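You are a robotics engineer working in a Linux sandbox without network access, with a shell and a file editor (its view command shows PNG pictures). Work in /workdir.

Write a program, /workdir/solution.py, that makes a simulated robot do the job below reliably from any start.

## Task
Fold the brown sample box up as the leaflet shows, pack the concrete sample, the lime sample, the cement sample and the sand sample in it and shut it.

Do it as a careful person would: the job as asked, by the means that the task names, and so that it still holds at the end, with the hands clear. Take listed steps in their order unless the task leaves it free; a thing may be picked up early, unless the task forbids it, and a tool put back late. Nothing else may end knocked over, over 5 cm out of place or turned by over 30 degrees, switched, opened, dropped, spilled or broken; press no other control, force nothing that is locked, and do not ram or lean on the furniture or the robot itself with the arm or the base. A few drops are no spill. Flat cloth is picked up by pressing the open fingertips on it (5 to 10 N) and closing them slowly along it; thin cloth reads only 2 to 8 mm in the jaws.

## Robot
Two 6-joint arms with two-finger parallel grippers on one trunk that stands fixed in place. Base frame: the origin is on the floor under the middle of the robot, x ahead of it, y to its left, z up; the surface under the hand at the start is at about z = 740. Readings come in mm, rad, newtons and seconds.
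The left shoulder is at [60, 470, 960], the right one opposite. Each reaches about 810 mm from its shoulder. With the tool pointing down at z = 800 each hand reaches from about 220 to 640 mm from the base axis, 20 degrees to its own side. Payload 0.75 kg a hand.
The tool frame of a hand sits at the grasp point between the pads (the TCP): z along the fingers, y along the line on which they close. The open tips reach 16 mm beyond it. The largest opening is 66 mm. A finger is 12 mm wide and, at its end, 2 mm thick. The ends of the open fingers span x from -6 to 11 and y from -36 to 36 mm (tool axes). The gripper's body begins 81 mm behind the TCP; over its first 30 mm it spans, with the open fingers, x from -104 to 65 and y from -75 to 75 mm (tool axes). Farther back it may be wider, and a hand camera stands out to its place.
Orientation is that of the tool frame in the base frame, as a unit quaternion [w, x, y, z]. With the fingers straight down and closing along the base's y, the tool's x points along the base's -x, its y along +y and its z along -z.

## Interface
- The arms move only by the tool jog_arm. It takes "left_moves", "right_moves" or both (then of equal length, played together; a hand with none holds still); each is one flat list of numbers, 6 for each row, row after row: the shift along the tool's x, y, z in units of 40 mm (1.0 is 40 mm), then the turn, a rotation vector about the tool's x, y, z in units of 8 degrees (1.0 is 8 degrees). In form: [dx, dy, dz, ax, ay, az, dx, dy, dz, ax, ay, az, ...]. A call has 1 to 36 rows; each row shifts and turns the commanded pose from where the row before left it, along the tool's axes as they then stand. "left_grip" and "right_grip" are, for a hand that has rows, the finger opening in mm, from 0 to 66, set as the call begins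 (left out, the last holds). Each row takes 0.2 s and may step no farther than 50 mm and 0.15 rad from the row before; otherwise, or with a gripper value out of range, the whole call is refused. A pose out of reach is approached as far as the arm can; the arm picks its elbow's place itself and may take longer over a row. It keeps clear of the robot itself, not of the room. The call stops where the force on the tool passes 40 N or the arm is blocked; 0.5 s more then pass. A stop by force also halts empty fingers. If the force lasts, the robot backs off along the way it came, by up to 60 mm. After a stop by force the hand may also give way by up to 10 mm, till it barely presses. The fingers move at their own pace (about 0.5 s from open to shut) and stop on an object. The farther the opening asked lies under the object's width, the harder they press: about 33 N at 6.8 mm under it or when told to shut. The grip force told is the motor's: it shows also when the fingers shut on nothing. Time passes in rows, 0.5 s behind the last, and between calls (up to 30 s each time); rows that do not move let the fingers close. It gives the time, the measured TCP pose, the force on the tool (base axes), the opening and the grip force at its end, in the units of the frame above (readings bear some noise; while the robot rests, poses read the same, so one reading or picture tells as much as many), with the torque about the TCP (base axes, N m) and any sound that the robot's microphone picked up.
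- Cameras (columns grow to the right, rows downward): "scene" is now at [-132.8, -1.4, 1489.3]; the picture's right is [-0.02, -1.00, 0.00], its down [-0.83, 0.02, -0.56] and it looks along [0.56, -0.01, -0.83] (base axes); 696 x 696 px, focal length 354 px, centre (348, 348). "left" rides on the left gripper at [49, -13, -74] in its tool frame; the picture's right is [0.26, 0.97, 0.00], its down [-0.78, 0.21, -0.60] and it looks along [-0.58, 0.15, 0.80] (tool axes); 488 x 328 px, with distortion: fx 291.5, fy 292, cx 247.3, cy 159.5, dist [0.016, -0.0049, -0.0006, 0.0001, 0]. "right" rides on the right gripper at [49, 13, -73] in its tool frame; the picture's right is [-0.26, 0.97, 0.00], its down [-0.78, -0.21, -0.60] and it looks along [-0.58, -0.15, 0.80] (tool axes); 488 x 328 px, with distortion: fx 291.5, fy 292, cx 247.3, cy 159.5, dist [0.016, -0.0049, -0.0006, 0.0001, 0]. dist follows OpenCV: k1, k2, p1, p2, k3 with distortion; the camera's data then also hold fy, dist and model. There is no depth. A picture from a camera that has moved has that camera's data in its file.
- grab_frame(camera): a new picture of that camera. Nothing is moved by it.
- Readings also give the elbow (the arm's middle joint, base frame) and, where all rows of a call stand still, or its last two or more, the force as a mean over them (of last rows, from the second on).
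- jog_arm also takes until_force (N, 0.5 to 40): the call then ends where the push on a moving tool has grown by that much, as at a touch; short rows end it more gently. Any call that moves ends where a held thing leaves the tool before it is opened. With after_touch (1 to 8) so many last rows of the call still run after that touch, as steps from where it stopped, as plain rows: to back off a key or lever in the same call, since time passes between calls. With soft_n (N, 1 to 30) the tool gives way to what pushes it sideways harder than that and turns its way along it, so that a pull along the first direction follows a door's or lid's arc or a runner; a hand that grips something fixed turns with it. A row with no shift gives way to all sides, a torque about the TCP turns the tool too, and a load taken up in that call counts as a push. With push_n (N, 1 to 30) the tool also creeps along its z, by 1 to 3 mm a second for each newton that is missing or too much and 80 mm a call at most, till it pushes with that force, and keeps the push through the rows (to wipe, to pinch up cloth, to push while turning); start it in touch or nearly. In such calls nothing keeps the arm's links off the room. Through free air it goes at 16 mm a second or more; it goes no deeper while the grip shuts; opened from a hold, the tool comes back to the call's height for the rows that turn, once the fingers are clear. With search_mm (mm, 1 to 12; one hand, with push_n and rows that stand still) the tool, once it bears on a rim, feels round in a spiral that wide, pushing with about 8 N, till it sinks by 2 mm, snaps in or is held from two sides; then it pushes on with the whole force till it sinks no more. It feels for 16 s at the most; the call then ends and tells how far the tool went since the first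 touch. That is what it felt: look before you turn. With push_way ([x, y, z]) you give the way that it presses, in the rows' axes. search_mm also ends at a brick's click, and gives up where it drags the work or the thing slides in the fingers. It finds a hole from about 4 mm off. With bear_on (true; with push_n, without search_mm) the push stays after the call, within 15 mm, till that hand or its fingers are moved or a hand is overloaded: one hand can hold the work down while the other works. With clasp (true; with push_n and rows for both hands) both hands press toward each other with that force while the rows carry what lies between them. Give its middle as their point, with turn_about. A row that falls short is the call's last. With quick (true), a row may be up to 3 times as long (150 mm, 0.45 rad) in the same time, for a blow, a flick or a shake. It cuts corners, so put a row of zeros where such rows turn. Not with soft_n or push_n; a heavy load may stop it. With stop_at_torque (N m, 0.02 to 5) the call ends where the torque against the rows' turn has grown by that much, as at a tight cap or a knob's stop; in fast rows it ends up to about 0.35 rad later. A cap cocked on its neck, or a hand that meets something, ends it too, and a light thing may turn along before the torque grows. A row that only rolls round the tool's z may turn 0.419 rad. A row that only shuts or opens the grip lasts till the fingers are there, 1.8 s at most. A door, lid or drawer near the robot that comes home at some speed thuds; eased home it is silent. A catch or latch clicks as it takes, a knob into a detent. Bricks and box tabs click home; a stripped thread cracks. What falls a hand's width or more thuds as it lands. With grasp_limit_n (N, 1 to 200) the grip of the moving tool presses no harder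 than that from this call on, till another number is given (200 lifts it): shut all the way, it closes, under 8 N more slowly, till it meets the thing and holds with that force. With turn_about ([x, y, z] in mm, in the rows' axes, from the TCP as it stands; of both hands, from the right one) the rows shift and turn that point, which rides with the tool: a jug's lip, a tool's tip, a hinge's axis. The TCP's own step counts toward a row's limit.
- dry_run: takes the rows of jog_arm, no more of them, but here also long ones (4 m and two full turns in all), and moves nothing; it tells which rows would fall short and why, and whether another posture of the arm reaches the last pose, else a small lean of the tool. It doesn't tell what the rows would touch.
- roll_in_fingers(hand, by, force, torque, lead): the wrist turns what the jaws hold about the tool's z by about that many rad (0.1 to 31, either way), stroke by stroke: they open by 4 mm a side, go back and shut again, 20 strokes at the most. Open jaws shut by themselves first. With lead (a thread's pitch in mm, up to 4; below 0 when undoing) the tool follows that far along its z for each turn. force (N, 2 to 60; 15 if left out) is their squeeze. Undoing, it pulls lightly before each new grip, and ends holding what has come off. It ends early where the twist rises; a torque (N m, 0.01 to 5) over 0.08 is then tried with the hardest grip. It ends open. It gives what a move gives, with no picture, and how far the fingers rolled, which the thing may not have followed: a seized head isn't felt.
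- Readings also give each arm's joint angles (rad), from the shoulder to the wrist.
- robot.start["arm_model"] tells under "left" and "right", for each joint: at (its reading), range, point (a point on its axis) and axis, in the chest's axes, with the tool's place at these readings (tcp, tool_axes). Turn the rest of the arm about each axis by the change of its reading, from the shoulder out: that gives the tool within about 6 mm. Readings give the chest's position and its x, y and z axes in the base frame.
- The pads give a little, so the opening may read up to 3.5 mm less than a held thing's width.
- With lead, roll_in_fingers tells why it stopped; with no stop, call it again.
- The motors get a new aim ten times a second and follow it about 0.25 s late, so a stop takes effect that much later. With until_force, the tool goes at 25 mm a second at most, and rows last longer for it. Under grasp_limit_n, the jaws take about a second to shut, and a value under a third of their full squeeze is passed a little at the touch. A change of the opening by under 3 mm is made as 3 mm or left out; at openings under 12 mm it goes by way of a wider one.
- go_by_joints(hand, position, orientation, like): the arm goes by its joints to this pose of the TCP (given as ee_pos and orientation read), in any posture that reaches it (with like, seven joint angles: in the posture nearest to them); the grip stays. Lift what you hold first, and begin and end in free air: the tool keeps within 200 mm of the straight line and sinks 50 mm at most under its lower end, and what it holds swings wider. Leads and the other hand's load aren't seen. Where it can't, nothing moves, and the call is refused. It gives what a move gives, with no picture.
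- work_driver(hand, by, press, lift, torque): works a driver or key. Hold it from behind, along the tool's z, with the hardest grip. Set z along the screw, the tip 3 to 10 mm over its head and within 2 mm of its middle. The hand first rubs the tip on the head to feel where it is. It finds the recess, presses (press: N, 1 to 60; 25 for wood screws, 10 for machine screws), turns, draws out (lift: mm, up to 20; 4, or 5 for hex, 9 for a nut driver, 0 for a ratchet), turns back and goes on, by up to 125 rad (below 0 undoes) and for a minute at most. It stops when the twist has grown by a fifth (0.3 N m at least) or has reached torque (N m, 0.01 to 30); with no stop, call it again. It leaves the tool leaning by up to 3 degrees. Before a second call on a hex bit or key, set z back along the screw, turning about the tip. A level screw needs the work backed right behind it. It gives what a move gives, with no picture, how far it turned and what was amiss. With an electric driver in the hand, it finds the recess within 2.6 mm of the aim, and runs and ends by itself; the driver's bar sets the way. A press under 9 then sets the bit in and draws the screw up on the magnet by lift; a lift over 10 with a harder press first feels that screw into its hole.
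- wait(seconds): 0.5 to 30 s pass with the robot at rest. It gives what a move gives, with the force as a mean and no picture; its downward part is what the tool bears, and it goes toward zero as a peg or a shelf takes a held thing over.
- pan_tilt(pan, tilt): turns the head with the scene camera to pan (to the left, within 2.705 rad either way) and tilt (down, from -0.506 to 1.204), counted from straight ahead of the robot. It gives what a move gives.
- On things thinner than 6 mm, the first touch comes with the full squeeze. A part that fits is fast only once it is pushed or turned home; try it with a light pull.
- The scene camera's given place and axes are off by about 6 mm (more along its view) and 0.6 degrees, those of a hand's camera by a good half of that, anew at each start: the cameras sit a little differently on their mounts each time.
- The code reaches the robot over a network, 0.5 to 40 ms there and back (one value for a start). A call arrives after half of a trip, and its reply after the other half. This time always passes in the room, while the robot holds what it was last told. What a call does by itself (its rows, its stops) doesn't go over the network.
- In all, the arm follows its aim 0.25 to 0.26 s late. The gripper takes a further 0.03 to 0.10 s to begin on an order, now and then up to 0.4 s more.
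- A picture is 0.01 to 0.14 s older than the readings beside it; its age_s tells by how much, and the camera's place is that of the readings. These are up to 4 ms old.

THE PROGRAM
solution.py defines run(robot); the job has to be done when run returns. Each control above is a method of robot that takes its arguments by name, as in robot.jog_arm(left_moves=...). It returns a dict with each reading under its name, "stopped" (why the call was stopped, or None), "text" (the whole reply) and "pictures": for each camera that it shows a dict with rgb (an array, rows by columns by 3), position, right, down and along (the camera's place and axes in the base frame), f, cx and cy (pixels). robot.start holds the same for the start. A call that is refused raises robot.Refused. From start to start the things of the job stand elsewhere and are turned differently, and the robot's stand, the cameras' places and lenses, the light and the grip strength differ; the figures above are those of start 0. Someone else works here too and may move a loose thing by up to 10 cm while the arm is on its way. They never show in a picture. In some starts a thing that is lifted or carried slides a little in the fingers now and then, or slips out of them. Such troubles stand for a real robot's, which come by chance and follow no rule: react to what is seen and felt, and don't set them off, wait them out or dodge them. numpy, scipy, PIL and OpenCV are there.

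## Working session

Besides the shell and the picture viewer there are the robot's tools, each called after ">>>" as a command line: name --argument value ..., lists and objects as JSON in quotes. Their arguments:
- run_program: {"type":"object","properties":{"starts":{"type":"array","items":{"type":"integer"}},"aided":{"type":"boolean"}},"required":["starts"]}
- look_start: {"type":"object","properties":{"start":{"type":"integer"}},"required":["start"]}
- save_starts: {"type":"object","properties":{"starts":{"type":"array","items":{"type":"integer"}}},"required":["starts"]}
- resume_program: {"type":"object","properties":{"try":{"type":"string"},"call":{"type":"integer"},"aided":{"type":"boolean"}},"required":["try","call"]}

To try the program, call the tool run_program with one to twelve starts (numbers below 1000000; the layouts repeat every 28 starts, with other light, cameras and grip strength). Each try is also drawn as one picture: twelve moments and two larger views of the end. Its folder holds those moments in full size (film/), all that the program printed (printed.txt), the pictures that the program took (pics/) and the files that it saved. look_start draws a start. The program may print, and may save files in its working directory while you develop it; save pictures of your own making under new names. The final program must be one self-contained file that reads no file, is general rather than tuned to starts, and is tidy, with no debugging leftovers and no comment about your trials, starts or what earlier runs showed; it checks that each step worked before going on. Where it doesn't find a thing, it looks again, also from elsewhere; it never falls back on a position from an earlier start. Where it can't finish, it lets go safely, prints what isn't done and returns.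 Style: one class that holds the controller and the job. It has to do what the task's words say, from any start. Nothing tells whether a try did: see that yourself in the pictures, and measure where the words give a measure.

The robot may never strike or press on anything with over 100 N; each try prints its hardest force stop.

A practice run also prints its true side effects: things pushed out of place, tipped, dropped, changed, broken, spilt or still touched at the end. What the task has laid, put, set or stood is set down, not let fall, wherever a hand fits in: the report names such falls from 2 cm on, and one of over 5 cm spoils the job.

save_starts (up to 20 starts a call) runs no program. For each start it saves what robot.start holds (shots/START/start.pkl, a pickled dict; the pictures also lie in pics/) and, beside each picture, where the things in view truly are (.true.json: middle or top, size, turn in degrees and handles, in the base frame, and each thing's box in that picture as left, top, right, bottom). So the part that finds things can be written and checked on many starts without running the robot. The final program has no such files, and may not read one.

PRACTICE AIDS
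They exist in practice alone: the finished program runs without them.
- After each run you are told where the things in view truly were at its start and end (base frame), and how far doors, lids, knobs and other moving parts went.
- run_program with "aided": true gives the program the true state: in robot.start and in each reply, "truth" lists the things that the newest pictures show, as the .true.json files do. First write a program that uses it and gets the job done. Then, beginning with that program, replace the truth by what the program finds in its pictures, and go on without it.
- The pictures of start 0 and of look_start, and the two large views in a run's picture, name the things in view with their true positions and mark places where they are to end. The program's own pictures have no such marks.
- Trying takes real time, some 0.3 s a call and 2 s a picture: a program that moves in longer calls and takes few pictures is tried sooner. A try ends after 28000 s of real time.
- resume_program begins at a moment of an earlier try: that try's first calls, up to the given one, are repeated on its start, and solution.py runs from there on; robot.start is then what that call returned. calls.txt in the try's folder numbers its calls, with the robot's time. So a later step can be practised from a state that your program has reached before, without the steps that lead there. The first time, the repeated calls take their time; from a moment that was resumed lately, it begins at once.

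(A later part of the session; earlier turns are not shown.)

```bash
cd /workdir && cat dev.py job.py mk.py lg.sh src/x_run.py
```

```text
# ======================================================== dev harness
import pickle, traceback, time
np.set_printoptions(precision=1, suppress=True, linewidth=220)
LOG = []
def log(*a):
    LOG.append(' '.join(str(x) for x in a)); open('log.txt', 'w').write('\n'.join(LOG) + '\n')
def short(n): return n.replace('brown sample box', '').strip()
ABBR = {'left side': 'S-', 'right side': 'S+', 'left back ear': 'BE-', 'right back ear': 'BE+', 'left front ear': 'FE-', 'right front ear': 'FE+',
        'front wall': 'fw', 'wall top': 'wt', 'inner wall': 'iw', 'back wall': 'bw', 'lid': 'lid', 'left lid wing': 'W-', 'right lid wing': 'W+', 'lid flap': 'fl'}
class Dev(BoxPacker):
    split = ()
    def __init__(s, robot):
        s.calls = 0; s.stage = 0; s.T = {}; s.seen = {}; s.shown = {}; s.quiet = False; s.tag = ''
        class Cnt:
            def __getattr__(_, k):
                f = getattr(robot, k)
                if not callable(f): return f
                def g(**kw): s.calls += 1; return f(**kw)
                return g
        if 'STATE' in globals():
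            s.robot = Cnt(); s.reading = {}; s.in_step = True; s.__dict__.update(pickle.loads(STATE)); s.pics = []
            if 'clock' not in s.reading: s.reading = {'text': '', 'stopped': None}; s.wait(.5)
        else: super().__init__(Cnt()); s.note(robot.start)
        s.states = {}; s.pics = []
    def note(s, r):
        super().note(r); s.seen = {short(t['name']): t for t in r.get('truth', [])}; s.T.update(s.seen)
    def state(s):
        o = ''
        if '' in s.T:
            t = s.T['']; b = (*t['centre'][:2], t['yaw'], t['tilt'])
            if s.shown.get('b') is None or np.abs(np.array(b) - s.shown['b']).max() > .6: o += f"box({b[0]:.0f},{b[1]:.0f},{b[2]:.1f},t{b[3]:.0f}) "; s.shown['b'] = np.array(b)
        for n, t in s.seen.items():
            if 'now' in t and abs(t['now'] - s.shown.get(n, 0)) > .9: o += f"{ABBR[n]}={t['now']:.0f} "; s.shown[n] = t['now']
        return o + ' '.join(l for l in s.reading['text'].split('\n') if 'heard' in l) + (s.reading['stopped'] or '')
    def show(s, hands):
        o = f"[{s.reading['clock']:.0f}] {s.tag} "; B = s.box_axes(); I = lambda v: '(' + ','.join(f'{x:.0f}' for x in np.round(v) + 0) + ')'
        for h in hands:
            p, R = s.true_pose(h); a = s.aimed[h]; at = p + R @ a[2]
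            o += f"{h[0]}{I(B.T @ (at - s.at(0, 0, 0)))}e{I(B.T @ (at - a[0]))}"
            if s.reading[h + '_width'] < 64: o += f"w{s.reading[h + '_width']:.0f}"
            if a[3].any(): o += f"F{I(B.T @ s.reading[h + '_contact_force'])}"
            o += ' '
        log(o + s.state()); s.tag = ''
    def move(s, paths, *a, **k):
        import sys
        s.tag = s.tag or f'{sys._getframe(1).f_code.co_name}'
        n = max(len(p) if isinstance(p, list) else 1 for p in paths.values())
        if s.tag in s.split and n > 1:
            t = s.tag
            for i in range(n): s.tag = t; s.move({h: p[min(i, len(p) - 1)] if isinstance(p, list) else p for h, p in paths.items()}, *a, **k)
            return
        try: super().move(paths, *a, **k)
        finally:
            if not s.quiet and (s.tag not in ('travel', 'settle', 'come_down') or s.reading['stopped']): s.show(paths)
            elif not s.quiet and (t := s.state()): log(s.tag, t)
            s.tag = ''
    def wait(s, t):
        super().wait(t)
        if not s.quiet and t > 1: log(f'wait{t}', s.state())
    def view_of(s, c, p):
        v = super().view_of(c, p); s.pics.append((c, p, {k: x for k, x in s.reading.items() if k not in ('pictures', 'text')}, s.calls, s.box.copy(), dict(s.folds), dict(s.T))); return v
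    def track(s, views, free=(), **k):
        r = super().track(views, free, **k)
        if not s.quiet: log('track', [v['camera'] for v in views], f'{r:.2f}', s.box, ' '.join(f'{n}={s.folds[n]:.0f}' for n in free), s.state())
        return r
    def recover(s):
        log('RECOVER', traceback.format_exc().strip().split('\n')[-1]); super().recover()
    def go(s, steps):
        try:
            for i, f in enumerate(steps + [None]):
                if i < s.stage: continue
                s.stage = i
                s.states[i] = (s.calls, pickle.dumps({**{k: v for k, v in s.__dict__.items() if k not in ('robot', 'reading', 'states', 'pics', 'split')}, 'reading': {k: v for k, v in s.reading.items() if k not in ('pictures', 'truth', 'arm_model')}}))
                log(f'=== stage {i} after call {s.calls}')
                if f: s.attempt(f) if getattr(s, 'retry', 0) else f()
        except Exception: log(traceback.format_exc(limit=-3)[-500:])
        finally: pickle.dump(s.states, open('states.pkl', 'wb')); pickle.dump(s.pics, open('pics.pkl', 'wb'))
def run(robot):
    s=Dev(robot); s.split=('crease_wall_top','roll_front')
    def cal():
        s.quiet=True; s.calibrate(); s.quiet=False; log('shares',min(s.shares),s.box,s.state(),s.table_edge,s.leaflet)
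    n=lambda:s.near_side()
    s.go([cal,s.bring_box,lambda:s.fold_side(n()),lambda:s.fold_side(-n()),lambda:s.fold_ears(s.front_hand),lambda:s.fold_ears(s.lid_hand),
          s.fold_front,lambda:(setattr(s,"split",()),s.fold_wing(n())),lambda:s.fold_wing(-n()),s.fold_flap,s.pack])
import sys,pickle,glob
src=''.join(open(f).read() for f in sorted(glob.glob('src/[a-y]_*.py')))+open('dev.py').read()
if len(sys.argv)>2:
    S=pickle.load(open(f'runs/{sys.argv[1]}/states.pkl','rb')); c,b=S[int(sys.argv[2])]; src+=f'STATE={b!r}\n'; print('resume at call',c)
open('solution.py','w').write(src+open('job.py').read()); compile(open('solution.py').read(),'s','exec')
#!/bin/bash
# lg.sh [n] [start]: last n lines of the newest log (of that start)
cd /workdir; cat ${D:-$(ls -d runs/*_start${2:-*} | tail -1)}/log.txt | sed 's/  */ /g' | tail -n ${1:-100}
    # ---------------------------------------------------------------- the job

    def recover(self):
        """After a mishap: set down what is held, let go, lift the hands and park them."""
        if self.in_hand:
            self.put_down(self.in_hand)
        self.holding_down = self.in_hand = None
        for hand in HANDS:
            tcp, axes = self.true_pose(hand)
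            here = tcp + axes @ TIP, axes, TIP, ZERO
            if here[0][2] < TABLE + 100:
                width = self.reading[hand + '_width']
                self.aimed[hand] = here
                self.move({hand: here}, {hand: min(width + 10, OPEN) if width > 3 else 0}, rows=3, grasp_limit_n=200)
                self.move({hand: self.above(here, 120)}, step=15)
        self.park(*HANDS)

    def put_down(self, hand):
        """Lower a held sample straight down until it stands."""
        if self.reading[hand + '_width'] < 25:
            return
        point, axes, offset, _ = self.aimed[hand]
        try:
            self.move({hand: (np.r_[point[:2], TABLE + 20], axes, offset, ZERO)}, step=5, until_force=20)
        except RuntimeError:
            pass

    def attempt(self, step, tries=4):
        """Do a step, and do it again if it goes wrong."""
        for left in reversed(range(tries)):
            try:
                return step()
            except (RuntimeError, self.robot.Refused):
                self.recover()
                if not left:
                    raise
```

```bash
cd /workdir && cat src/c_sight.py src/d_find.py
```

```text
    # ---------------------------------------------------------------- sight

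    @staticmethod
    def axes_of(picture):
        axes = np.column_stack([picture['right'], picture['down'], picture['along']])
        return Rotation.from_matrix(axes).as_matrix()

    def look(self, camera):
        reply = self.robot.grab_frame(camera=camera)
        self.note(reply)
        return self.view_of(camera, reply['pictures'][camera])

    def view_of(self, camera, picture):
        """A picture made ready for measuring: undistorted, its colours set against the table's."""
        focal = np.array([picture['f'], picture.get('fy', picture['f'])])
        centre = np.array([picture['cx'], picture['cy']])
        rgb = np.asarray(picture['rgb'], np.float32)
        if 'dist' in picture:
            matrix = np.array([[focal[0], 0, centre[0]], [0, focal[1], centre[1]], [0, 0, 1]])
            rgb = cv2.undistort(rgb, matrix, np.array(picture['dist'], float))
        view = {'camera': camera, 'focal': focal, 'centre': centre,
                'q': self.read_joints(camera) if camera in HANDS else None,
                'told': (np.array(picture['position'], float), self.axes_of(picture))}
        view = self.placed(view)
        if camera not in self.table_colour:
            grid = table_grid(np.arange(330, 530, 6), np.arange(-480, 480, 6))
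            colours = sample(cv2.blur(rgb, (3, 3)), project(view, grid)).reshape(-1, 3)
            colours = colours[colours[:, 1] > .72 * np.nanpercentile(colours[:, 1], 80)]
            hue = colours[:, 0] / colours[:, 2]
            self.table_colour[camera] = np.median(colours[hue < np.percentile(hue, 5) * 1.15], 0)
        view['rgb'] = rgb = cv2.GaussianBlur(rgb, (0, 0), .7) / self.table_colour[camera]
        red, green, blue = cv2.split(cv2.blur(rgb, (3, 3)) + .01)
        other = ((green < .66) & (red < 1.2 * blue)) | (red > 1.45 * green) | (green > 1.6 * blue)
        other = cv2.dilate(other.astype(np.uint8), np.ones((3, 3) if camera == 'scene' else (7, 7)))
        view['card'] = np.where(other, np.nan, (rgb[..., 0] - rgb[..., 2]) / .35).astype(np.float32)
        return view

    def placed(self, view, arm_error=None, camera_error=None):
        """The view with its camera where it truly is."""
        camera = view['camera']
        error = self.camera_error[camera] if camera_error is None else camera_error
        eye, axes = view['told']
        if camera in HANDS:
            read_tcp, read_axes = arm_links(camera, view['q'])[:2]
            tcp, true_axes = self.true_pose(camera, view['q'], arm_error)
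            change = true_axes @ read_axes.T
            eye, axes = tcp + change @ (eye - read_tcp), change @ axes
        return {**view, 'eye': eye + axes @ error[:3], 'axes': axes @ spin(error[3:])}

    @staticmethod
    def match_outline(view, frames, radius):
        """Pair points of the box's silhouette with the card's edge, sought `radius` pixels to either
        side. Gives the points' places in RIM, the edge's pixels, its normals, and how many were sought."""
        points = on_panels(frames, RIM_PANEL, RIM[:, :3])
        pixels = project(view, points)
        index = np.flatnonzero(np.isfinite(sample(view['card'], pixels)))
        if len(index) == 0:
            return index, np.zeros((0, 2)), np.zeros((0, 2)), 0
        ahead = on_panels(frames, RIM_PANEL[index], RIM[index, :3] + RIM[index, 3:])
        pixels = pixels[index]
        normals = (project(view, ahead) - pixels) @ np.array([[0, 1], [-1, 0]])
        normals /= np.linalg.norm(normals, axis=1)[:, None] + 1e-9
        broad = np.maximum(2.5, 4 * view['focal'][0] / np.linalg.norm(points[index] - view['eye'], axis=1))
        sides = [shows_card(view, frames, pixels + normals * np.reshape(reach, (-1, 1)))
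                 for reach in (-broad, -.05, .05, broad)]
        edge = (sides[0] == sides[1]) & (sides[1] != sides[2]) & (sides[2] == sides[3])
        if not edge.any():
            return index[:0], np.zeros((0, 2)), np.zeros((0, 2)), 0
        index, pixels = index[edge], pixels[edge]
        normals = normals[edge] * np.where(sides[1][edge], 1, -1)[:, None]
        steps = np.arange(-radius - 2.5, radius + 2.6, .5)
        profile = sample(view['card'], pixels[:, None] + normals[:, None] * steps[:, None])
        drop = profile[:, :-10] + profile[:, 2:-8] - profile[:, 8:-2] - profile[:, 10:]
        steps, sought = steps[5:-5], np.isfinite(drop[:, drop.shape[1] // 2]).sum()
        best = np.nan_to_num(drop * (1 - .3 * abs(steps) / radius)).argmax(1)
        window = np.clip(best[:, None] + np.arange(11), 0, profile.shape[1] - 1)
        cut = np.take_along_axis(profile, window, 1)
        inside, outside = cut[:, :2].mean(1), cut[:, -2:].mean(1)
        found = (inside - outside > .35) & (outside < .5) & np.isfinite(cut).all(1)
        share = (cut[found] - outside[found, None]) / (inside - outside)[found, None]
        shift = steps[best[found]] + .5 * (np.clip(share, 0, 1)[:, 1:-1].sum(1) - 4.5)
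        return index[found], pixels[found] + normals[found] * shift[:, None], normals[found], sought

    def fit(self, model, start, mean, spread, radii):
        """Fit the numbers x so that the box's silhouette lies on the card's edges. model(x) gives
        pairs of a view and panel frames. Returns x, its spread, and each view's share of edges met."""
        def misses(x):
            return [((project(view, on_panels(frames, RIM_PANEL[index], RIM[index, :3])) - pixels)
                     * normals).sum(1) for (view, frames), (index, pixels, normals, _) in zip(model(x), matches)]

        def residuals(scaled):
            miss = np.concatenate(misses(mean + scaled * spread))
            soft = max(.7, radius / 6)
            return np.r_[np.sign(miss) * np.sqrt(np.log1p((miss / soft) ** 2)) * .5, scaled]

        x = np.array(start, float)
        for radius in radii:
            matches = [self.match_outline(view, frames, radius * (.4 if view['camera'] == 'scene' else 1) + 1)
                       for view, frames in model(x)]
            result = least_squares(residuals, (x - mean) / spread, max_nfev=6, ftol=1e-3)
            x = mean + result.x * spread
        doubt = spread * np.sqrt(np.diag(np.linalg.inv(result.jac.T @ result.jac)))
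        return x, doubt, [(abs(miss) < 1.5).sum() / max(match[3], 30) for miss, match in zip(misses(x), matches)]

    def track(self, views, free=(), shift=4., radii=(12, 6, 3)):
        """Update the box's pose, and the angles of the folds named in `free`, from these views.
        Returns the share of the silhouette that the best of the views confirms."""
        def model(x):
            frames = panel_frames(x[:3], {**self.folds, **dict(zip(free, x[3:]))})
            return [(view, frames) for view in views]

        start = np.r_[self.box, [self.folds.get(name, 0) for name in free]]
        x, _, shares = self.fit(model, start, start, np.r_[shift, shift, shift / 2, [10] * len(free)], radii)
        self.box = x[:3]
        self.folds.update(zip(free, x[3:]))
        return max(shares)

    def find_blank(self, view):
        """Seek the flat blank all over the table. Returns how well it was found."""
        cell = 4.
        xs, ys = np.arange(40, 880, cell), np.arange(-660, 660, cell)
        card = np.nan_to_num(np.clip(sample(view['card'], project(view, table_grid(xs, ys))), 0, 1) - .5)
        ticks = np.arange(-64, 65) * cell
        flat = np.zeros((len(ticks),) * 2, np.float32)
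        for panel in PANELS.values():
            for outline in panel[3]:
                corners = (np.array(outline) - [0, 60])[:, ::-1] / cell + 64
                cv2.fillConvexPoly(flat, np.round(corners * 16).astype(np.int32), 1, shift=4)
        pattern = 2 * flat - cv2.dilate(flat, np.ones((15, 15)))
        found = []
        for yaw in range(0, 360, 4):
            turned = cv2.warpAffine(pattern, cv2.getRotationMatrix2D((64, 64), yaw, 1), flat.shape)
            _, score, _, (j, i) = cv2.minMaxLoc(cv2.matchTemplate(card, turned, cv2.TM_CCORR))
            found.append((score, *(np.array([xs[i + 64], ys[j + 64]]) - 60 * cos_sin(yaw + 90)), yaw))
        first = max(found)
        second = max(f for f in found if abs(wrap(f[3] - first[3])) > 90)
        self.folds, tried = {}, []
        for _, x, y, yaw in (first, second):
            self.box = np.array([x, y, wrap(yaw)], float)
            tried.append((self.track([view], shift=15, radii=(15, 8, 4, 3)), tuple(self.box)))
        share, box = max(tried)
        self.box = np.array(box)
        return share

    def find_surroundings(self, view):
        """The table's near edge, and the line on which the leaflet stands."""
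        xs, ys = np.arange(170, 950, 3.), np.arange(-560, 560, 4.)
        colours = np.nan_to_num(sample(view['rgb'], project(view, table_grid(xs, ys))))
        light = colours.min(2)
        rise = np.median(light[3:] - light[:-3], 1)
        self.table_edge = xs[np.flatnonzero((abs(rise) > .05) & (xs[3:] < 380)).max(initial=0)]
        white = (light > 1.15) & (xs > 450)[:, None]
        labels, count = ndimage.label(white)
        sheet = labels == 1 + np.argmax(np.bincount(labels.ravel(), minlength=2)[1:])
        columns = np.flatnonzero(sheet.any(0))
        if len(columns) < 50:
            raise RuntimeError('the leaflet is not in view')
        foot = np.c_[xs[sheet.argmax(0)[columns]], ys[columns]]
        lines = [(a, unit(b - a)) for a in foot[::4] for b in foot[::4] if b[1] > a[1] + 120]
        foot = max((foot[abs((foot - a) @ [way[1], -way[0]]) < 7] for a, way in lines), key=len)
        slope, offset = np.polyfit(foot[:, 1], foot[:, 0], 1)
        ends = np.array([[slope * y + offset, y, TABLE] for y in foot[[0, -1], 1]])
        self.leaflet = ends.mean(0), unit(ends[1] - ends[0]), np.linalg.norm(ends[1] - ends[0]) / 2 + 10

    def find_sample(self, view, name, near=None, span=130, floor=0.):
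        """Seek a sample all over the table, or near a place. Gives (x, y, yaw), or None."""
        cell = 3. if near is None else 1.5
        xs, ys = ((np.arange(170, 800, cell), np.arange(-660, 660, cell)) if near is None else
                  [c + np.arange(-span - 50, span + 50, cell) for c in near[:2]])
        grid = table_grid(xs, ys, floor + (BLOCK[2] if name == CONCRETE else JAR_HEIGHT - 5))
        colours = sample(view['rgb'], project(view, grid)) + .01
        half = int(48 / cell)
        x, y = np.mgrid[-half:half + 1, -half:half + 1] * cell
        if name == CONCRETE:
            light = cv2.morphologyEx(np.nan_to_num(colours.min(2), nan=1), cv2.MORPH_CLOSE,
                                     np.ones((int(9 / cell) | 1,) * 2))
            feature = np.clip(light, .93, 1.2) * 4
            sight = unit(grid[len(xs) // 2, len(ys) // 2, :2] - view['eye'][:2])
            patterns = {yaw: self.block_pattern(x, y, yaw, sight) for yaw in range(0, 180, 4)}
        else:
            feature = np.nan_to_num(np.clip(LID_COLOURS[name](*cv2.split(colours)), 0, 1))
            rim = np.hypot(x, y) - JAR_RADIUS
            inside, outside = (rim < 0) & (rim > -14), (rim >= 0) & (rim < 9)
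            patterns = {0: inside / inside.sum() - outside / outside.sum()}
        free = self.leaflet_gap(table_grid(xs, ys).reshape(-1, 3)).reshape(feature.shape) > 25
        free &= (xs > self.table_edge)[:, None]
        found = []
        for yaw, pattern in patterns.items():
            scores = cv2.matchTemplate(feature.astype(np.float32), pattern.astype(np.float32), cv2.TM_CCORR)
            _, score, _, (j, i) = cv2.minMaxLoc(scores * free[half:-half, half:-half])
            found.append((score, xs[i + half], ys[j + half], yaw))
        self.score = max(found)[0]
        return np.array(max(found)[1:]) if max(found)[0] > (.15 if name == CONCRETE else .35) else None

    @staticmethod
    def block_pattern(x, y, yaw, sight):
        """Weights that answer to the rim of the block's top; edges with a side face under them count less."""
        ways = np.array([cos_sin(yaw + 90 * k) for k in range(4)])
        beyond = np.stack([x, y], -1) @ ways.T - BLOCK[[0, 1, 0, 1]] / 2
        rim, weight = beyond.max(2), (1 + .5 * ways @ sight)[beyond.argmax(2)]
        inside, outside = weight * ((rim < 0) & (rim > -8)), weight * ((rim >= 0) & (rim < 7))
        return inside / inside.sum() - outside / outside.sum()

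    def viewing_aim(self, hand, target, bearing, elevation, distance, roll=0):
        """The aim at which the hand's camera looks at a target from this bearing and elevation."""
        back = np.r_[cos_sin(bearing) * cos_sin(elevation)[0], cos_sin(elevation)[1]]
        right = unit(np.cross(UP, back))
        camera = turn(back, roll) @ np.column_stack([right, np.cross(-back, right), -back]) @ turn(U, -9)
        axes = camera @ self.mount[hand][1].T
        return target + back * distance + axes @ (TIP - self.mount[hand][0]), axes, TIP, ZERO

    def bearing(self, hand, point):
        """The direction, in degrees, from a point to the hand's shoulder."""
        return np.degrees(np.arctan2(*(SHOULDER[hand] - point)[1::-1]))

    def survey_aims(self, hand, count=8):
        """Aims from which the hand sees the blank, as unlike each other as can be."""
        aims = []
        for v, bearing, elevation, distance, roll in np.ndindex(2, 5, 4, 3, 3):
            target = self.at(0, 150 * v - 20, 0)
            aim = self.viewing_aim(hand, target, self.bearing(hand, target) + 25 * (bearing - 2),
                                   28 + 14 * elevation, 230 + 55 * distance, 35 * (roll - 1))
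            q = self.joints_for(hand, aim)
            if (q is not None and q[4] > .4 and abs(q[3]) < 1.2 and abs(q[5]) < 2.4
                    and 85 < aim[0][2] - TABLE < 200 and self.stretch(hand, aim) < REACH
                    and self.clearance(hand, aim) > 60):
                aims.append((q, aim))
        if len(aims) < count:
            raise RuntimeError(f'the {hand} hand has no view of the blank')
        joints, chosen = np.array([q for q, _ in aims]), [0]
        while len(chosen) < count:
            chosen.append(np.linalg.norm(joints[:, None] - joints[chosen], axis=2).min(1).argmax())
        route, q = [], self.joints[hand]
        while chosen:
            nearest = min(chosen, key=lambda i: abs(joints[i] - q).max())
            chosen.remove(nearest)
            route.append(aims[nearest][1])
            q = joints[nearest]
        return route

    def calibrate(self):
        """Find how far the readings of the arms and cameras are off, from views of the flat blank."""
        self.park(*HANDS)
        self.note(self.robot.pan_tilt(pan=0., tilt=.95))
        scenes, views = [], []
        for hand in HANDS:
            for _ in range(3):
                scene = self.see_blank()
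                before, seen = self.box.copy(), []
                self.find_surroundings(scene)
                for aim in self.survey_aims(hand):
                    self.travel({hand: aim}, {hand: OPEN}, height=80)
                    self.wait(.5)
                    seen.append(self.look(hand))
                self.park(hand)
                self.see_blank()
                if np.linalg.norm(self.box - before) < 2:
                    break
            scenes.append(before)
            views.append([scene] + seen)
        self.adjust(scenes, views)
        self.find_surroundings(self.look('scene'))
        self.front_hand, self.lid_hand = HANDS[::self.near_side()]

    def adjust(self, boxes, views):
        """Fit the errors of both arms and all cameras, and the blank's pose, to both hands' views."""
        def model(x):
            arms, cameras = dict(zip(HANDS, x[6:24].reshape(2, 9))), dict(zip(CAMERA_SPREAD, x[24:].reshape(3, 6)))
            frames = [panel_frames(pose, {}) for pose in x[:6].reshape(2, 3)]
            return [(self.placed(view, arms.get(view['camera']), cameras[view['camera']]), frame)
                    for frame, series in zip(frames, views) for view in series]

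        spread = np.r_[[30, 30, 5] * 2, ARM_SPREAD, ARM_SPREAD, np.ravel(list(CAMERA_SPREAD.values()))]
        mean = np.r_[np.ravel(boxes), np.zeros(36)]
        x, self.doubt, shares = self.fit(model, mean, mean, spread, (60, 45, 30, 20, 12, 6, 3, 3))
        self.shares = shares
        if min(np.median(part) for part in np.array_split(shares, 2)) < .6:
            raise RuntimeError('the views of the blank do not agree')
        self.box = x[3:6]
        self.arm_error = dict(zip(HANDS, x[6:24].reshape(2, 9)))
        self.camera_error = dict(zip(CAMERA_SPREAD, x[24:].reshape(3, 6)))
        for hand in HANDS:
            self.aimed[hand] = (*self.true_pose(hand), ZERO, ZERO)

    def see_blank(self):
        for _ in range(3):
            view = self.look('scene')
            if self.find_blank(view) > .45:
                return view
        raise RuntimeError('the flat box is not in view')

    def box_axes(self):
        return turn(UP, self.box[2])

    def at(self, u, v, z):
        """A point of the box frame in the base frame."""
        return np.array([self.box[0], self.box[1], TABLE]) + self.box_axes() @ [u, v, z]
```

```bash
cd /workdir && cat src/f_carry.py; ls runs | tail -12; ls runs/042_start17; grep -n "roll_front\|crease_wall\|click_front" runs/042_start17/log.txt | sed 's/  */ /g' | head -60
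```

```text
    # ---------------------------------------------------------------- the samples

    def see_samples(self, view):
        """Update the places of all samples; one that is not seen is looked for with a hand's camera."""
        for name in SAMPLES:
            place = self.find_sample(view, name)
            if place is not None:
                place = self.find_sample(view, name, place, 15)
            self.samples[name] = self.search_sample(name) if place is None else place

    def search_sample(self, name):
        for hand in HANDS:
            for x, y in ((400, 100), (450, 320), (350, 320)):
                target = np.array([x, SIDE[hand] * y, TABLE])
                self.travel({hand: self.viewing_aim(hand, target, self.bearing(hand, target), 55, 330)}, {hand: OPEN})
                self.wait(.5)
                place = self.find_sample(self.look(hand), name, target, 180)
                if place is not None:
                    self.park(hand)
                    return place
            self.park(hand)
        raise RuntimeError(f'the {name} is not to be seen')

    @staticmethod
    def in_box_frame(pose, place):
        return (turn(UP, pose[2]).T @ np.r_[place[:2] - pose[:2], 0])[:2]

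    def in_the_way(self, place, goal, margin=0):
        """Whether a sample at this place would be met by the box on its way to a pose, or by the hands there."""
        areas = [(self.box + (goal - self.box) * t, 170, -200, 320) for t in np.linspace(0, 1, 5)]
        for pose, half, front, back in areas + [(goal, 215, -255, 335), (goal, 80, -325, 335)]:
            u, v = self.in_box_frame(pose, place)
            if abs(u) < half + margin and front - margin < v < back + margin:
                return True
        return False

    def clear_space(self, goal):
        """Set aside the samples that are in the way of folding the box at this pose. Tells if there were any."""
        self.see_samples(self.look('scene'))
        names = [name for name in SAMPLES if self.in_the_way(self.samples[name], goal)]
        for name in sorted(names, key=lambda name: -abs(self.samples[name][1])):
            self.set_aside(name, goal)
        return bool(names)

    def set_aside(self, name, goal):
        """Move a sample to the nearest free spot that is within easy reach and out of the way."""
        place = self.samples[name]
        hand = HANDS[int(place[1] < 0)]
        spots = table_grid(np.arange(max(280, self.table_edge + 50), 620, 15), SIDE[hand] * np.arange(200, 505, 15))
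        spots = [spot for spot in spots.reshape(-1, 3)
                 if not self.in_the_way(spot, goal, 22) and self.leaflet_gap(spot[None])[0] > 90
                 and np.linalg.norm((spot - SHOULDER[hand])[:2]) < 550
                 and all(np.linalg.norm(spot[:2] - other[:2]) > 95 for key, other in self.samples.items() if key != name)]
        if not spots:
            raise RuntimeError(f'there is no room to set the {name} aside')
        self.carry(hand, name, min(spots, key=lambda spot: np.linalg.norm(spot[:2] - place[:2])), range(0, 360, 15), 42)

    @staticmethod
    def grip_aim(place, bearing, lean):
        """The aim for gripping a sample that stands on this point."""
        return place + 19 * UP, leaning(np.r_[cos_sin(bearing), 0], lean), TIP - 7 * UP, ZERO

    def plan_carry(self, hand, name, source, goal, goal_bearings):
        """The hand's lean, and its bearings for taking a sample and for setting it down."""
        walls = on_panels(panel_frames(self.box, self.folds), RIM_PANEL, RIM[:, :3])
        things = [(wall, 3) for wall in walls[walls[:, 2] > TABLE + 25][::2]]
        things += [(np.r_[place[:2], TABLE + 30], 38 if key == CONCRETE else 24)
                   for key, place in self.samples.items() if key != name]
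        centres, radii = (np.array(part) for part in zip(*things))

        def cost(place, bearing, lean, width):
            aim = self.grip_aim(place, bearing, lean)
            q = self.joints_for(hand, aim)
            if q is None or abs(q[5]) > 2.7 or q[4] < .3 or self.stretch(hand, self.above(aim)) > REACH - 10:
                return np.inf
            fingers = aim[0] + (np.vstack([finger_cloud(width), HAND_BODY[hand][::5]]) - aim[2]) @ aim[1].T
            gap = (np.linalg.norm(fingers[:, None] - centres, axis=2) - radii).min()
            room = self.clearance(hand, aim, width)
            return (abs(wrap(bearing - self.bearing(hand, place))) / 10 + abs(lean) / 2
                    + 40 * max(abs(q[3]) - 1.2, 0)
                    + 3 * max(15 - gap, 0) + 5 * max(25 - room, 0))

        bearings = self.samples[name][2] + np.array([0, 180]) if name == CONCRETE else range(0, 360, 15)
        plans = []
        for lean in range(-24, 49, 8):
            take = min((cost(source, bearing, lean, OPEN), bearing) for bearing in bearings)
            put = min((cost(goal, bearing, lean, 52), bearing) for bearing in goal_bearings)
            plans.append((take[0] + put[0], lean, take[1], put[1]))
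        if np.isinf(min(plans)[0]):
            raise RuntimeError(f'the {name} is out of reach')
        return min(plans)[1:]

    def carry(self, hand, name, goal, goal_bearings, height):
        """Take a sample, carry it with its foot at this height, and set it down on the goal."""
        def backed(aim, distance):
            return aim[0] - aim[1][:, 2] * distance, *aim[1:]

        self.park(*(set(HANDS) - {hand}))
        for _ in range(3):
            expected = self.samples[name]
            lean, bearing, goal_bearing = self.plan_carry(hand, name, np.r_[expected[:2], TABLE], goal, goal_bearings)
            over = backed(self.grip_aim(np.r_[expected[:2], TABLE], bearing, lean), 80)
            self.travel({hand: over}, {hand: OPEN})
            self.move({hand: over})
            self.wait(.5)
            place = self.find_sample(self.look(hand), name, expected, 50)
            if place is None:
                raise RuntimeError(f'the {name} is no longer where it was')
            self.samples[name] = place
            if np.linalg.norm(place[:2] - expected[:2]) < 12:
                break
        if name == CONCRETE:
            bearing += wrap(2 * (place[2] - bearing)) / 2
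        take, put = self.grip_aim(np.r_[place[:2], TABLE], bearing, lean), self.grip_aim(goal, goal_bearing, lean)
        self.move({hand: backed(take, 35)})
        self.settle(hand)
        self.move({hand: take}, step=10)
        self.move({hand: take}, {hand: 0}, rows=6, grasp_limit_n=20)
        width = self.reading[hand + '_width']
        if abs(width - (BLOCK[1] if name == CONCRETE else 2 * JAR_RADIUS) + 1.5) > 4.5:
            raise RuntimeError(f'the {name} is not in the fingers')
        self.in_hand = hand
        self.move({hand: self.above(take, height + 19)}, step=15)
        self.travel({hand: put}, height=height + 19, step=25)
        self.settle(hand)
        if self.reading[hand + '_width'] < width - 6:
            self.in_hand = None
            raise RuntimeError(f'the {name} has slipped out')
        self.move({hand: (put[0] + 14 * UP, *put[1:])}, step=10)
        self.settle(hand)
        self.move({hand: (*put[:3], -UP)}, step=4)
        self.move({hand: self.aimed[hand]}, {hand: width + 10}, rows=3, grasp_limit_n=200)
        self.in_hand = None
        self.move({hand: self.above(put, 80)}, step=15)
        self.samples[name] = np.r_[goal[:2], goal_bearing]

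    def packed(self, name):
        u, v = self.in_box_frame(self.box, self.samples[name])
        return abs(u) < 58 and -33 < v < 43

    def pack(self):
        """Set the samples in two rows, each hand filling the row on its own side, the block first."""
        self.locate_box(view := self.clear_view())
        self.see_samples(view)
        while loose := [name for name in SAMPLES if not self.packed(name)]:
            name = loose[0]
            hand = HANDS[int(self.samples[name][1] < self.at(0, 50, 0)[1])]
            taken = [self.in_box_frame(self.box, self.samples[key]) for key in SAMPLES if key not in loose]
            rows = (-21, 27) if name == CONCRETE else (-23, 33)
            cells = [(u * self.near_side(), v) for v in rows[::1 if hand == self.front_hand else -1] for u in (37, -40)]
            free = [cell for cell in cells if all(np.linalg.norm(other - cell) > 35 for other in taken)]
            if not free:
                raise RuntimeError(f'there is no room in the box for the {name}')
            if np.linalg.norm(self.samples[name][:2] - SHOULDER[hand][:2]) > 620:
                self.set_aside(name, self.box)
            bearings = self.box[2] + np.array([0, 180] if name == CONCRETE else [90, 270])
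            self.carry(hand, name, self.at(*free[0], CARD), bearings, 64)
            self.locate_box(view := self.clear_view())
            self.see_samples(view)
            if not self.packed(name):
                raise RuntimeError(f'the {name} does not stand in the box')

032_start17
033_start0
033_start17
034_start17
035_start17
036_start17
037_start17
038_start17
039_start17
040_start17
041_start17
042_start17
calls.txt
film
film.png
log.txt
pics
pics.pkl
printed.txt
solution.py
states.pkl
6:[603] crease_wall_top l(2,-168,-1)e(2,-1,0) 
7:[604] crease_wall_top l(2,-168,0)e(2,0,1)F(2,-2,15) 
8:[605] crease_wall_top l(3,-162,0)e(3,1,1)F(10,-21,12) r(-2,56,2)e(-2,2,-1)w0F(0,6,22) 
9:[606] crease_wall_top l(2,-162,1)e(2,-1,-4)F(0,-15,-3) 
10:[607] crease_wall_top l(2,-162,3)e(2,-1,-7)F(-1,-15,-6) fw=2 
11:[608] crease_wall_top l(2,-161,11)e(2,-1,-5)F(1,-14,-4) box(399,54,178.0,t0) iw=4 wt=5 
12:[609] crease_wall_top l(1,-159,16)e(1,-1,-5)F(1,-15,-3) iw=8 wt=8 
13:[610] crease_wall_top l(1,-157,23)e(1,-1,-3)F(3,-16,-2) iw=12 wt=13 fw=4 
14:[612] crease_wall_top l(1,-153,29)e(1,0,-3)F(2,-14,0) iw=14 wt=17 fw=5 
15:[613] crease_wall_top l(1,-141,39)e(1,10,2)F(-1,-9,0) wt=44 fw=-0 
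16:[614] crease_wall_top l(1,-140,40)e(1,2,5)F(10,-15,13) r(-2,57,2)e(-2,2,-1)w0F(-2,0,22) wt=46 
17:[616] crease_wall_top l(1,-120,46)e(1,7,6)F(7,-8,13) r(-2,57,2)e(-2,2,-1)w0F(0,1,22) wt=72 
18:[617] crease_wall_top l(0,-103,46)e(0,9,5)F(5,-4,8) r(-2,57,2)e(-2,2,-1)w0F(0,0,22) iw=12 wt=95 
19:[619] crease_wall_top l(0,-94,43)e(0,9,4)F(4,-5,6) r(-2,57,2)e(-2,2,-1)w0F(-1,1,22) wt=106 
20:[621] crease_wall_top l(0,-116,47)e(0,4,7) r(-3,57,2)e(-3,2,-1)w0F(0,0,19) iw=6 wt=84 
21:[622] crease_wall_top l(1,-151,30)e(1,-1,-2) r(-2,57,2)e(-2,2,-1)w0F(0,1,24) iw=1 wt=56 
22:[624] crease_wall_top l(0,-152,68)e(0,-2,-2) r(-2,57,2)e(-2,2,-1)w0F(0,-1,22) 
37:[654] roll_front l(-2,-95,70)e(-2,0,2)w47 
38:[655] roll_front l(0,-80,72)e(0,0,2)w47F(5,-3,3) fw=56 
39:[657] roll_front l(0,-61,70)e(0,1,2)w47F(5,-4,3) fw=68 FE-=85 S-=82 
40:[658] roll_front l(0,-50,70)e(0,2,4)w47F(4,-5,4) fw=78 FE-=87 
41:[659] roll_front l(1,-60,44)e(1,-2,-2)w48F(5,-7,7) iw=2 fw=85 FE-=92 FE+=92 
42:[660] roll_front l(1,-59,44)e(1,-1,-2)w48F(6,-8,5) fw=88 FE-=96 FE+=96 
43:[661] roll_front l(-1,-56,40)e(-1,0,2)w47F(3,-7,0) iw=9 fw=92 FE-=101 FE+=101 S-=83 S+=83 
44:[662] roll_front l(-2,-54,37)e(-2,1,5)w45F(8,-14,10) box(400,53,178.0,t0) iw=21 
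45:[663] roll_front l(-4,-54,31)e(-4,1,6)w43F(10,-14,17) iw=43 FE-=99 FE+=99 S-=84 S+=84 
46:[666] roll_front l(-2,-57,16)e(-2,-1,-4)w36F(0,-5,4) fw=88 iw=35 FE-=89 FE+=89 S-=90 S+=90 
47:[667] roll_front l(-1,-60,15)e(-1,-1,0)w28F(2,-8,3) iw=47 
48:[669] roll_front l(-2,-62,13)e(-2,0,2)w22F(5,-12,8) box(400,52,178.0,t0) fw=88 iw=59 bw=0 
49:[670] roll_front l(-2,-63,13)e(-2,1,2)w21 iw=60 
50:[671] roll_front l(-2,-62,13)e(-2,3,2)w20 iw=63 
51:[672] roll_front l(-1,-63,13)e(-1,4,2)w20 iw=64 
52:[673] roll_front l(-2,-63,13)e(-2,5,2)w20 iw=65 
53:[674] roll_front l(-2,-63,14)e(-2,5,3)w20 iw=68 
54:[675] roll_front l(-2,-64,13)e(-2,5,2)w19 iw=71 
55:[677] roll_front l(-2,-64,14)e(-2,5,3)w19F(-9,11,10) iw=74 
56:[678] roll_front l(-2,-63,13)e(-2,5,2)w19F(-7,11,9) 
57:[679] roll_front l(-2,-63,13)e(-2,5,2)w19F(-5,8,9) iw=75 
58:[680] roll_front l(-1,-64,13)e(-1,5,2)w19F(-5,7,8) 
59:[682] roll_front l(2,-65,11)e(2,4,0)w25 box(399,53,178.0,t0) iw=72 
60:[684] roll_front l(1,-70,76)e(1,-1,-4)w24 iw=42 fw=52 FE-=84 FE+=86 S+=86 S-=84 
66:[699] click_front l(-1,-66,52)e(-1,0,5)w40 box(400,49,178.0,t0) iw=47 
67:[700] click_front l(-1,-67,48)e(-1,-1,2)w40F(0,1,9) iw=51 fw=47 FE-=85 S+=88 S-=88 
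68:[700] click_front l(0,-66,47)e(0,0,1)w40F(-2,1,14) iw=52 FE+=87 
69:[701] click_front l(0,-67,45)e(0,-1,-1)w40F(2,0,18) box(400,50,178.0,t0) iw=54 FE-=87 S+=91 S-=90 
70:[702] click_front l(0,-67,45)e(0,-1,-1)w40F(-1,2,26) 
71:[704] click_front l(-1,-67,45)e(-1,-1,-1)w40F(-3,4,31) iw=55 
72:[706] click_front l(0,-66,90)e(0,0,0)w40 box(398,51,178.0,t0) iw=42 FE-=84 FE+=86 S+=86 S-=84 
```

```bash
cd /workdir && grep -n "roll_front\|click_front" runs/037_start17/log.txt | sed 's/  */ /g' | cut -c1-170; echo; grep -n "roll_front\|click_front" runs/040_start17/log.txt | sed 's/  */ /g' | cut -c1-170; sed -n '/def roll_front/,/def click_front/p' runs/037_start17/solution.py
```

```text
144:[650] click_front l(0,-67,49)e(0,-1,2)w41 
145:[651] click_front l(1,-67,46)e(1,-1,0)w40F(0,0,10) wt=81 iw=98 heard: click, click
146:[652] click_front l(0,-67,46)e(0,-1,0)w40F(1,0,15) 
147:[653] click_front l(0,-67,46)e(0,-1,0)w40F(-3,3,17) wt=84 iw=95 
148:[654] click_front l(1,-67,45)e(1,-1,-1)w40F(-4,4,29) wt=91 iw=88 
149:[655] click_front l(1,-67,45)e(1,-1,-1)w40F(-1,2,32) wt=92 
150:[658] click_front l(1,-67,87)e(1,-1,-3)w41 box(398,55,178.0,t0) iw=87 

61:[681] click_front l(-1,-63,49)e(-1,3,2)w40 iw=82 fw=49 S-=86 
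62:[682] click_front l(0,-62,47)e(0,4,1)w40F(0,2,10) iw=85 FE-=86 FE+=88 S-=89 S+=89 
63:[683] click_front l(-1,-62,46)e(-1,4,0)w40F(2,0,15) iw=87 S-=90 S+=90 
64:[684] click_front l(-1,-62,46)e(-1,4,0)w40F(0,0,20) FE-=87 
65:[685] click_front l(-1,-62,46)e(-1,4,0)w40F(3,0,27) 
66:[686] click_front l(-1,-62,46)e(-1,4,0)w40F(-3,4,35) iw=89 
67:[688] click_front l(1,-64,86)e(1,2,-4)w40 box(397,69,179.0,t0) iw=70 FE-=84 FE+=86 S-=84 S+=86 
```

```bash
cd /workdir && sed -n 108,143p runs/037_start17/log.txt | sed 's/  */ /g' | cut -c1-170; echo; sed -n 25,60p runs/040_start17/log.txt | sed 's/  */ /g' | cut -c1-170; grep -n "def " runs/037_start17/solution.py | sed -n '70,100p'
```

```text
[595] loosen_front l(-1,-179,61)e(-1,-1,1) r(-2,59,2)e(-2,4,-1)w0F(0,-1,24) 
track ['scene'] 0.93 [405.5 60.2 178.5] 
[597] curl_front l(-3,-173,33)e(-3,0,3)w0 
[598] curl_front l(-2,-172,15)e(-2,1,3)w0 
[600] curl_front l(-1,-171,2)e(-1,0,0)w0 
[601] curl_front l(0,-157,1)e(0,-4,-1)w0F(9,-11,6) box(400,58,178.0,t0) wt=14 
[602] curl_front l(-1,-154,12)e(-1,-3,-2)w0F(0,-1,-5) iw=2 wt=21 fw=3 
[603] curl_front l(-1,-147,26)e(-1,-2,0)w0F(1,-2,-5) iw=5 wt=29 fw=7 
[604] curl_front l(-1,-140,39)e(-1,-1,0)w0F(1,-1,-6) iw=6 wt=32 fw=14 
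[606] curl_front l(-1,-128,53)e(-1,-1,-2)w0F(0,-2,-7) box(400,58,178.0,t1) iw=8 bw=1 wt=36 fw=23 
[608] curl_front l(0,-105,70)e(0,-1,-2)w0F(0,-1,-5) box(400,58,178.0,t0) wt=35 fw=44 
[609] curl_front l(0,-86,77)e(0,0,1)w0F(6,-6,2) fw=59 
[611] curl_front l(0,-62,73)e(0,0,1)w0F(6,-7,2) fw=80 FE-=88 
[613] curl_front l(0,-44,60)e(0,1,1)w0F(4,-5,5) iw=11 wt=59 fw=86 FE-=91 S+=93 
[614] curl_front l(0,-41,60)e(0,4,2)w16F(-8,5,2) wt=63 fw=84 S+=89 
[615] curl_front l(1,-41,61)e(1,4,2)w41F(-7,5,2) iw=10 wt=65 fw=83 FE-=88 S+=84 S-=84 
[616] curl_front l(1,-40,41)e(1,0,1)w40F(7,-4,7) wt=94 iw=12 fw=79 S-=90 
[618] curl_front l(1,-43,28)e(1,3,3)w41F(7,0,7) wt=72 iw=62 fw=83 FE+=-48 
[619] curl_front l(0,-59,14)e(0,1,0)w31F(4,-3,5) fw=87 wt=85 FE-=89 
[620] curl_front l(0,-62,7)e(0,1,-1)w26F(-2,4,6) box(401,58,178.0,t0) iw=63 fw=88 wt=95 FE+=-59 
[621] curl_front l(1,-61,7)e(1,2,-1)w23F(2,0,7) 
[623] curl_front l(1,-62,7)e(1,1,-1)w21F(1,0,8) iw=72 wt=90 
[624] curl_front l(1,-62,7)e(1,1,-1)w20F(3,-2,9) iw=78 wt=86 
[625] curl_front l(1,-63,7)e(1,2,-1)w19F(-7,7,7) iw=82 wt=83 
[626] curl_front l(1,-65,7)e(1,1,-1)w16F(-8,7,1) iw=94 wt=75 
[626] curl_front l(1,-65,7)e(1,3,-1)w14F(-7,6,1) iw=98 wt=73 
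[628] curl_front l(1,-68,7)e(1,1,-1)w8F(-2,2,0) fw=90 iw=109 wt=71 FE+=-65 
[629] curl_front l(1,-68,7)e(1,0,-1)w8F(5,-3,10) wt=72 
[631] curl_front l(1,-68,6)e(1,0,-2)w8F(4,-3,10) iw=108 
[632] curl_front l(0,-68,7)e(0,0,-1)w8F(4,-3,11) 
[633] curl_front l(0,-68,7)e(0,0,-1)w8F(4,-2,10) 
[635] curl_front l(4,-68,2)e(4,0,-6)w24 iw=105 wt=74 
[636] curl_front l(3,-66,76)e(3,2,-4)w24 
[639] lift_off r(-2,62,26)e(1,3,-1)w0 box(399,54,178.0,t0) bw=0 
travel FE+=-62 
track ['scene'] 0.98 [402.7 55.8 178.7] 

[623] curl_front l(-1,-169,4)e(-1,1,2)w0 
[624] curl_front l(0,-157,3)e(0,-4,1)w0F(8,-11,6) box(399,54,178.0,t0) wt=16 fw=-0 
[625] curl_front l(-1,-154,13)e(-1,-3,-1)w0F(-2,-1,-5) iw=2 wt=23 fw=2 
[626] curl_front l(-1,-147,26)e(-1,-2,0)w0F(2,-1,-5) iw=5 wt=31 fw=6 
[627] curl_front l(-1,-139,38)e(-1,0,-1)w0F(0,-1,-7) iw=6 wt=34 fw=13 
[629] curl_front l(-1,-128,55)e(-1,-2,-1)w0F(0,-2,-7) iw=8 wt=39 fw=22 
[630] curl_front l(-1,-107,70)e(-1,-2,-2)w0F(-1,-3,-6) wt=40 fw=40 
[632] curl_front l(-2,-87,78)e(-2,-1,2)w0F(6,-7,2) fw=56 
[634] curl_front l(-3,-62,75)e(-3,0,2)w0F(6,-6,2) fw=76 FE-=87 S-=83 
[636] curl_front l(-2,-44,62)e(-2,0,3)w0F(5,-5,6) iw=10 wt=47 fw=91 FE-=97 FE+=97 
[636] curl_front l(-2,-42,62)e(-2,3,3)w14F(-8,6,2) iw=11 wt=50 FE+=98 
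[637] curl_front l(-1,-42,62)e(-1,2,3)w28F(-7,6,1) 
[638] curl_front l(-1,-42,61)e(-1,3,3)w45F(-8,5,2) wt=51 iw=10 
[639] curl_front l(0,-41,62)e(0,4,4)w62F(-6,5,2) 
[640] curl_front l(1,-43,61)e(1,2,3)w62F(-1,2,7) iw=9 
[642] curl_front l(0,-63,39)e(0,-3,-1)w49F(9,-9,8) wt=58 iw=13 FE-=102 FE+=100 S+=82 
[643] curl_front l(-2,-56,36)e(-2,-1,2)w44F(6,-7,9) iw=29 S+=83 
[644] curl_front l(-3,-54,32)e(-3,1,4)w42F(6,-9,13) wt=53 iw=46 FE-=100 FE+=99 S-=84 
[645] curl_front l(0,-55,21)e(0,1,-1)w37F(5,-5,7) box(400,54,178.0,t0) wt=59 iw=67 fw=90 FE-=94 FE+=94 S+=85 S-=85 
[648] curl_front l(1,-58,15)e(1,1,-1)w31F(-2,-2,4) iw=81 fw=87 wt=62 FE-=89 FE+=89 S+=87 
[650] curl_front l(2,-60,11)e(2,1,1)w22F(0,-4,8) box(400,52,179.0,t0) iw=95 fw=88 wt=63 S-=87 
[652] curl_front l(1,-61,5)e(1,0,-3)w18F(5,-4,3) iw=104 
[653] curl_front l(2,-64,3)e(2,-1,-5)w15F(-6,5,1) box(400,53,178.0,t0) fw=89 iw=109 S+=88 
[654] curl_front l(2,-66,2)e(2,-2,-6)w12F(-7,7,-4) box(399,54,178.0,t0) iw=113 
[656] curl_front l(3,-69,2)e(3,-3,-6)w9F(-3,2,-4) box(399,55,178.0,t0) fw=90 iw=118 wt=61 
[657] curl_front l(2,-70,3)e(2,-2,-5)w8F(-7,7,0) box(398,56,178.0,t0) 
[658] curl_front l(2,-71,2)e(2,-2,-6)w8F(-7,7,1) box(398,57,177.0,t0) 
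[659] curl_front l(2,-73,2)e(2,-5,-6)w8F(5,-3,3) box(398,59,178.0,t0) 
[660] curl_front l(2,-73,2)e(2,-5,-6)w8F(5,-3,4) 
[662] curl_front l(2,-72,2)e(2,-4,-6)w8F(5,-3,5) box(398,59,177.0,t0) 
[663] curl_front l(3,-72,2)e(3,-4,-6)w8F(4,-3,5) 
[665] curl_front l(0,-69,5)e(0,-1,-3)w24 box(401,62,178.0,t0) iw=109 fw=88 wt=47 BE-=90 
[667] curl_front l(0,-69,78)e(0,-1,-2)w25 box(400,66,178.0,t0) iw=70 wt=35 fw=52 FE-=84 FE+=86 S+=86 
[669] lift_off r(-11,38,64)e(-9,-16,36)w0 S-=84 
track ['scene'] 0.83 [406. 66.7 178.7] 
settle iw=72 
759:    def own_side(self, hand):
763:    def near_side(self):
767:    def least_lean(self, hand, aims_at, lean=0, reach=REACH):
773:    def come_down(self, hand, aim, width):
779:    def hold_down(self, hand, u, v, lean, force=18):
781:        def press(lean, z=CARD, force=0):
795:    def braced(self, force):
800:    def lift_off(self, *hands):
811:    def clear_view(self):
818:    def inspect(self, hand, u, v, bearing=None, elevation=56, distance=250):
829:    def disagreement(self, views, options):
845:    def measure(self, views, *names):
853:    def locate_box(self, view):
867:    def working_pose(self, side=0):
880:    def bring_box(self, side=0):
894:    def slide_box(self, goal, press=6., friction=.5):
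899:        def touch(hand, pose, z=CARD, force=ZERO):
900:            def leaned(lean):
908:        def both(pose, z=CARD + 1, force=0., pull=0.):
930:    def see_samples(self, view):
938:    def search_sample(self, name):
952:    def in_box_frame(pose, place):
955:    def in_the_way(self, place, goal, margin=0):
964:    def clear_space(self, goal):
972:    def set_aside(self, name, goal):
986:    def grip_aim(place, bearing, lean):
990:    def plan_carry(self, hand, name, source, goal, goal_bearings):
998:        def cost(place, bearing, lean, width):
1020:    def carry(self, hand, name, goal, goal_bearings, height):
1022:        def backed(aim, distance):
1064:    def packed(self, name):
```

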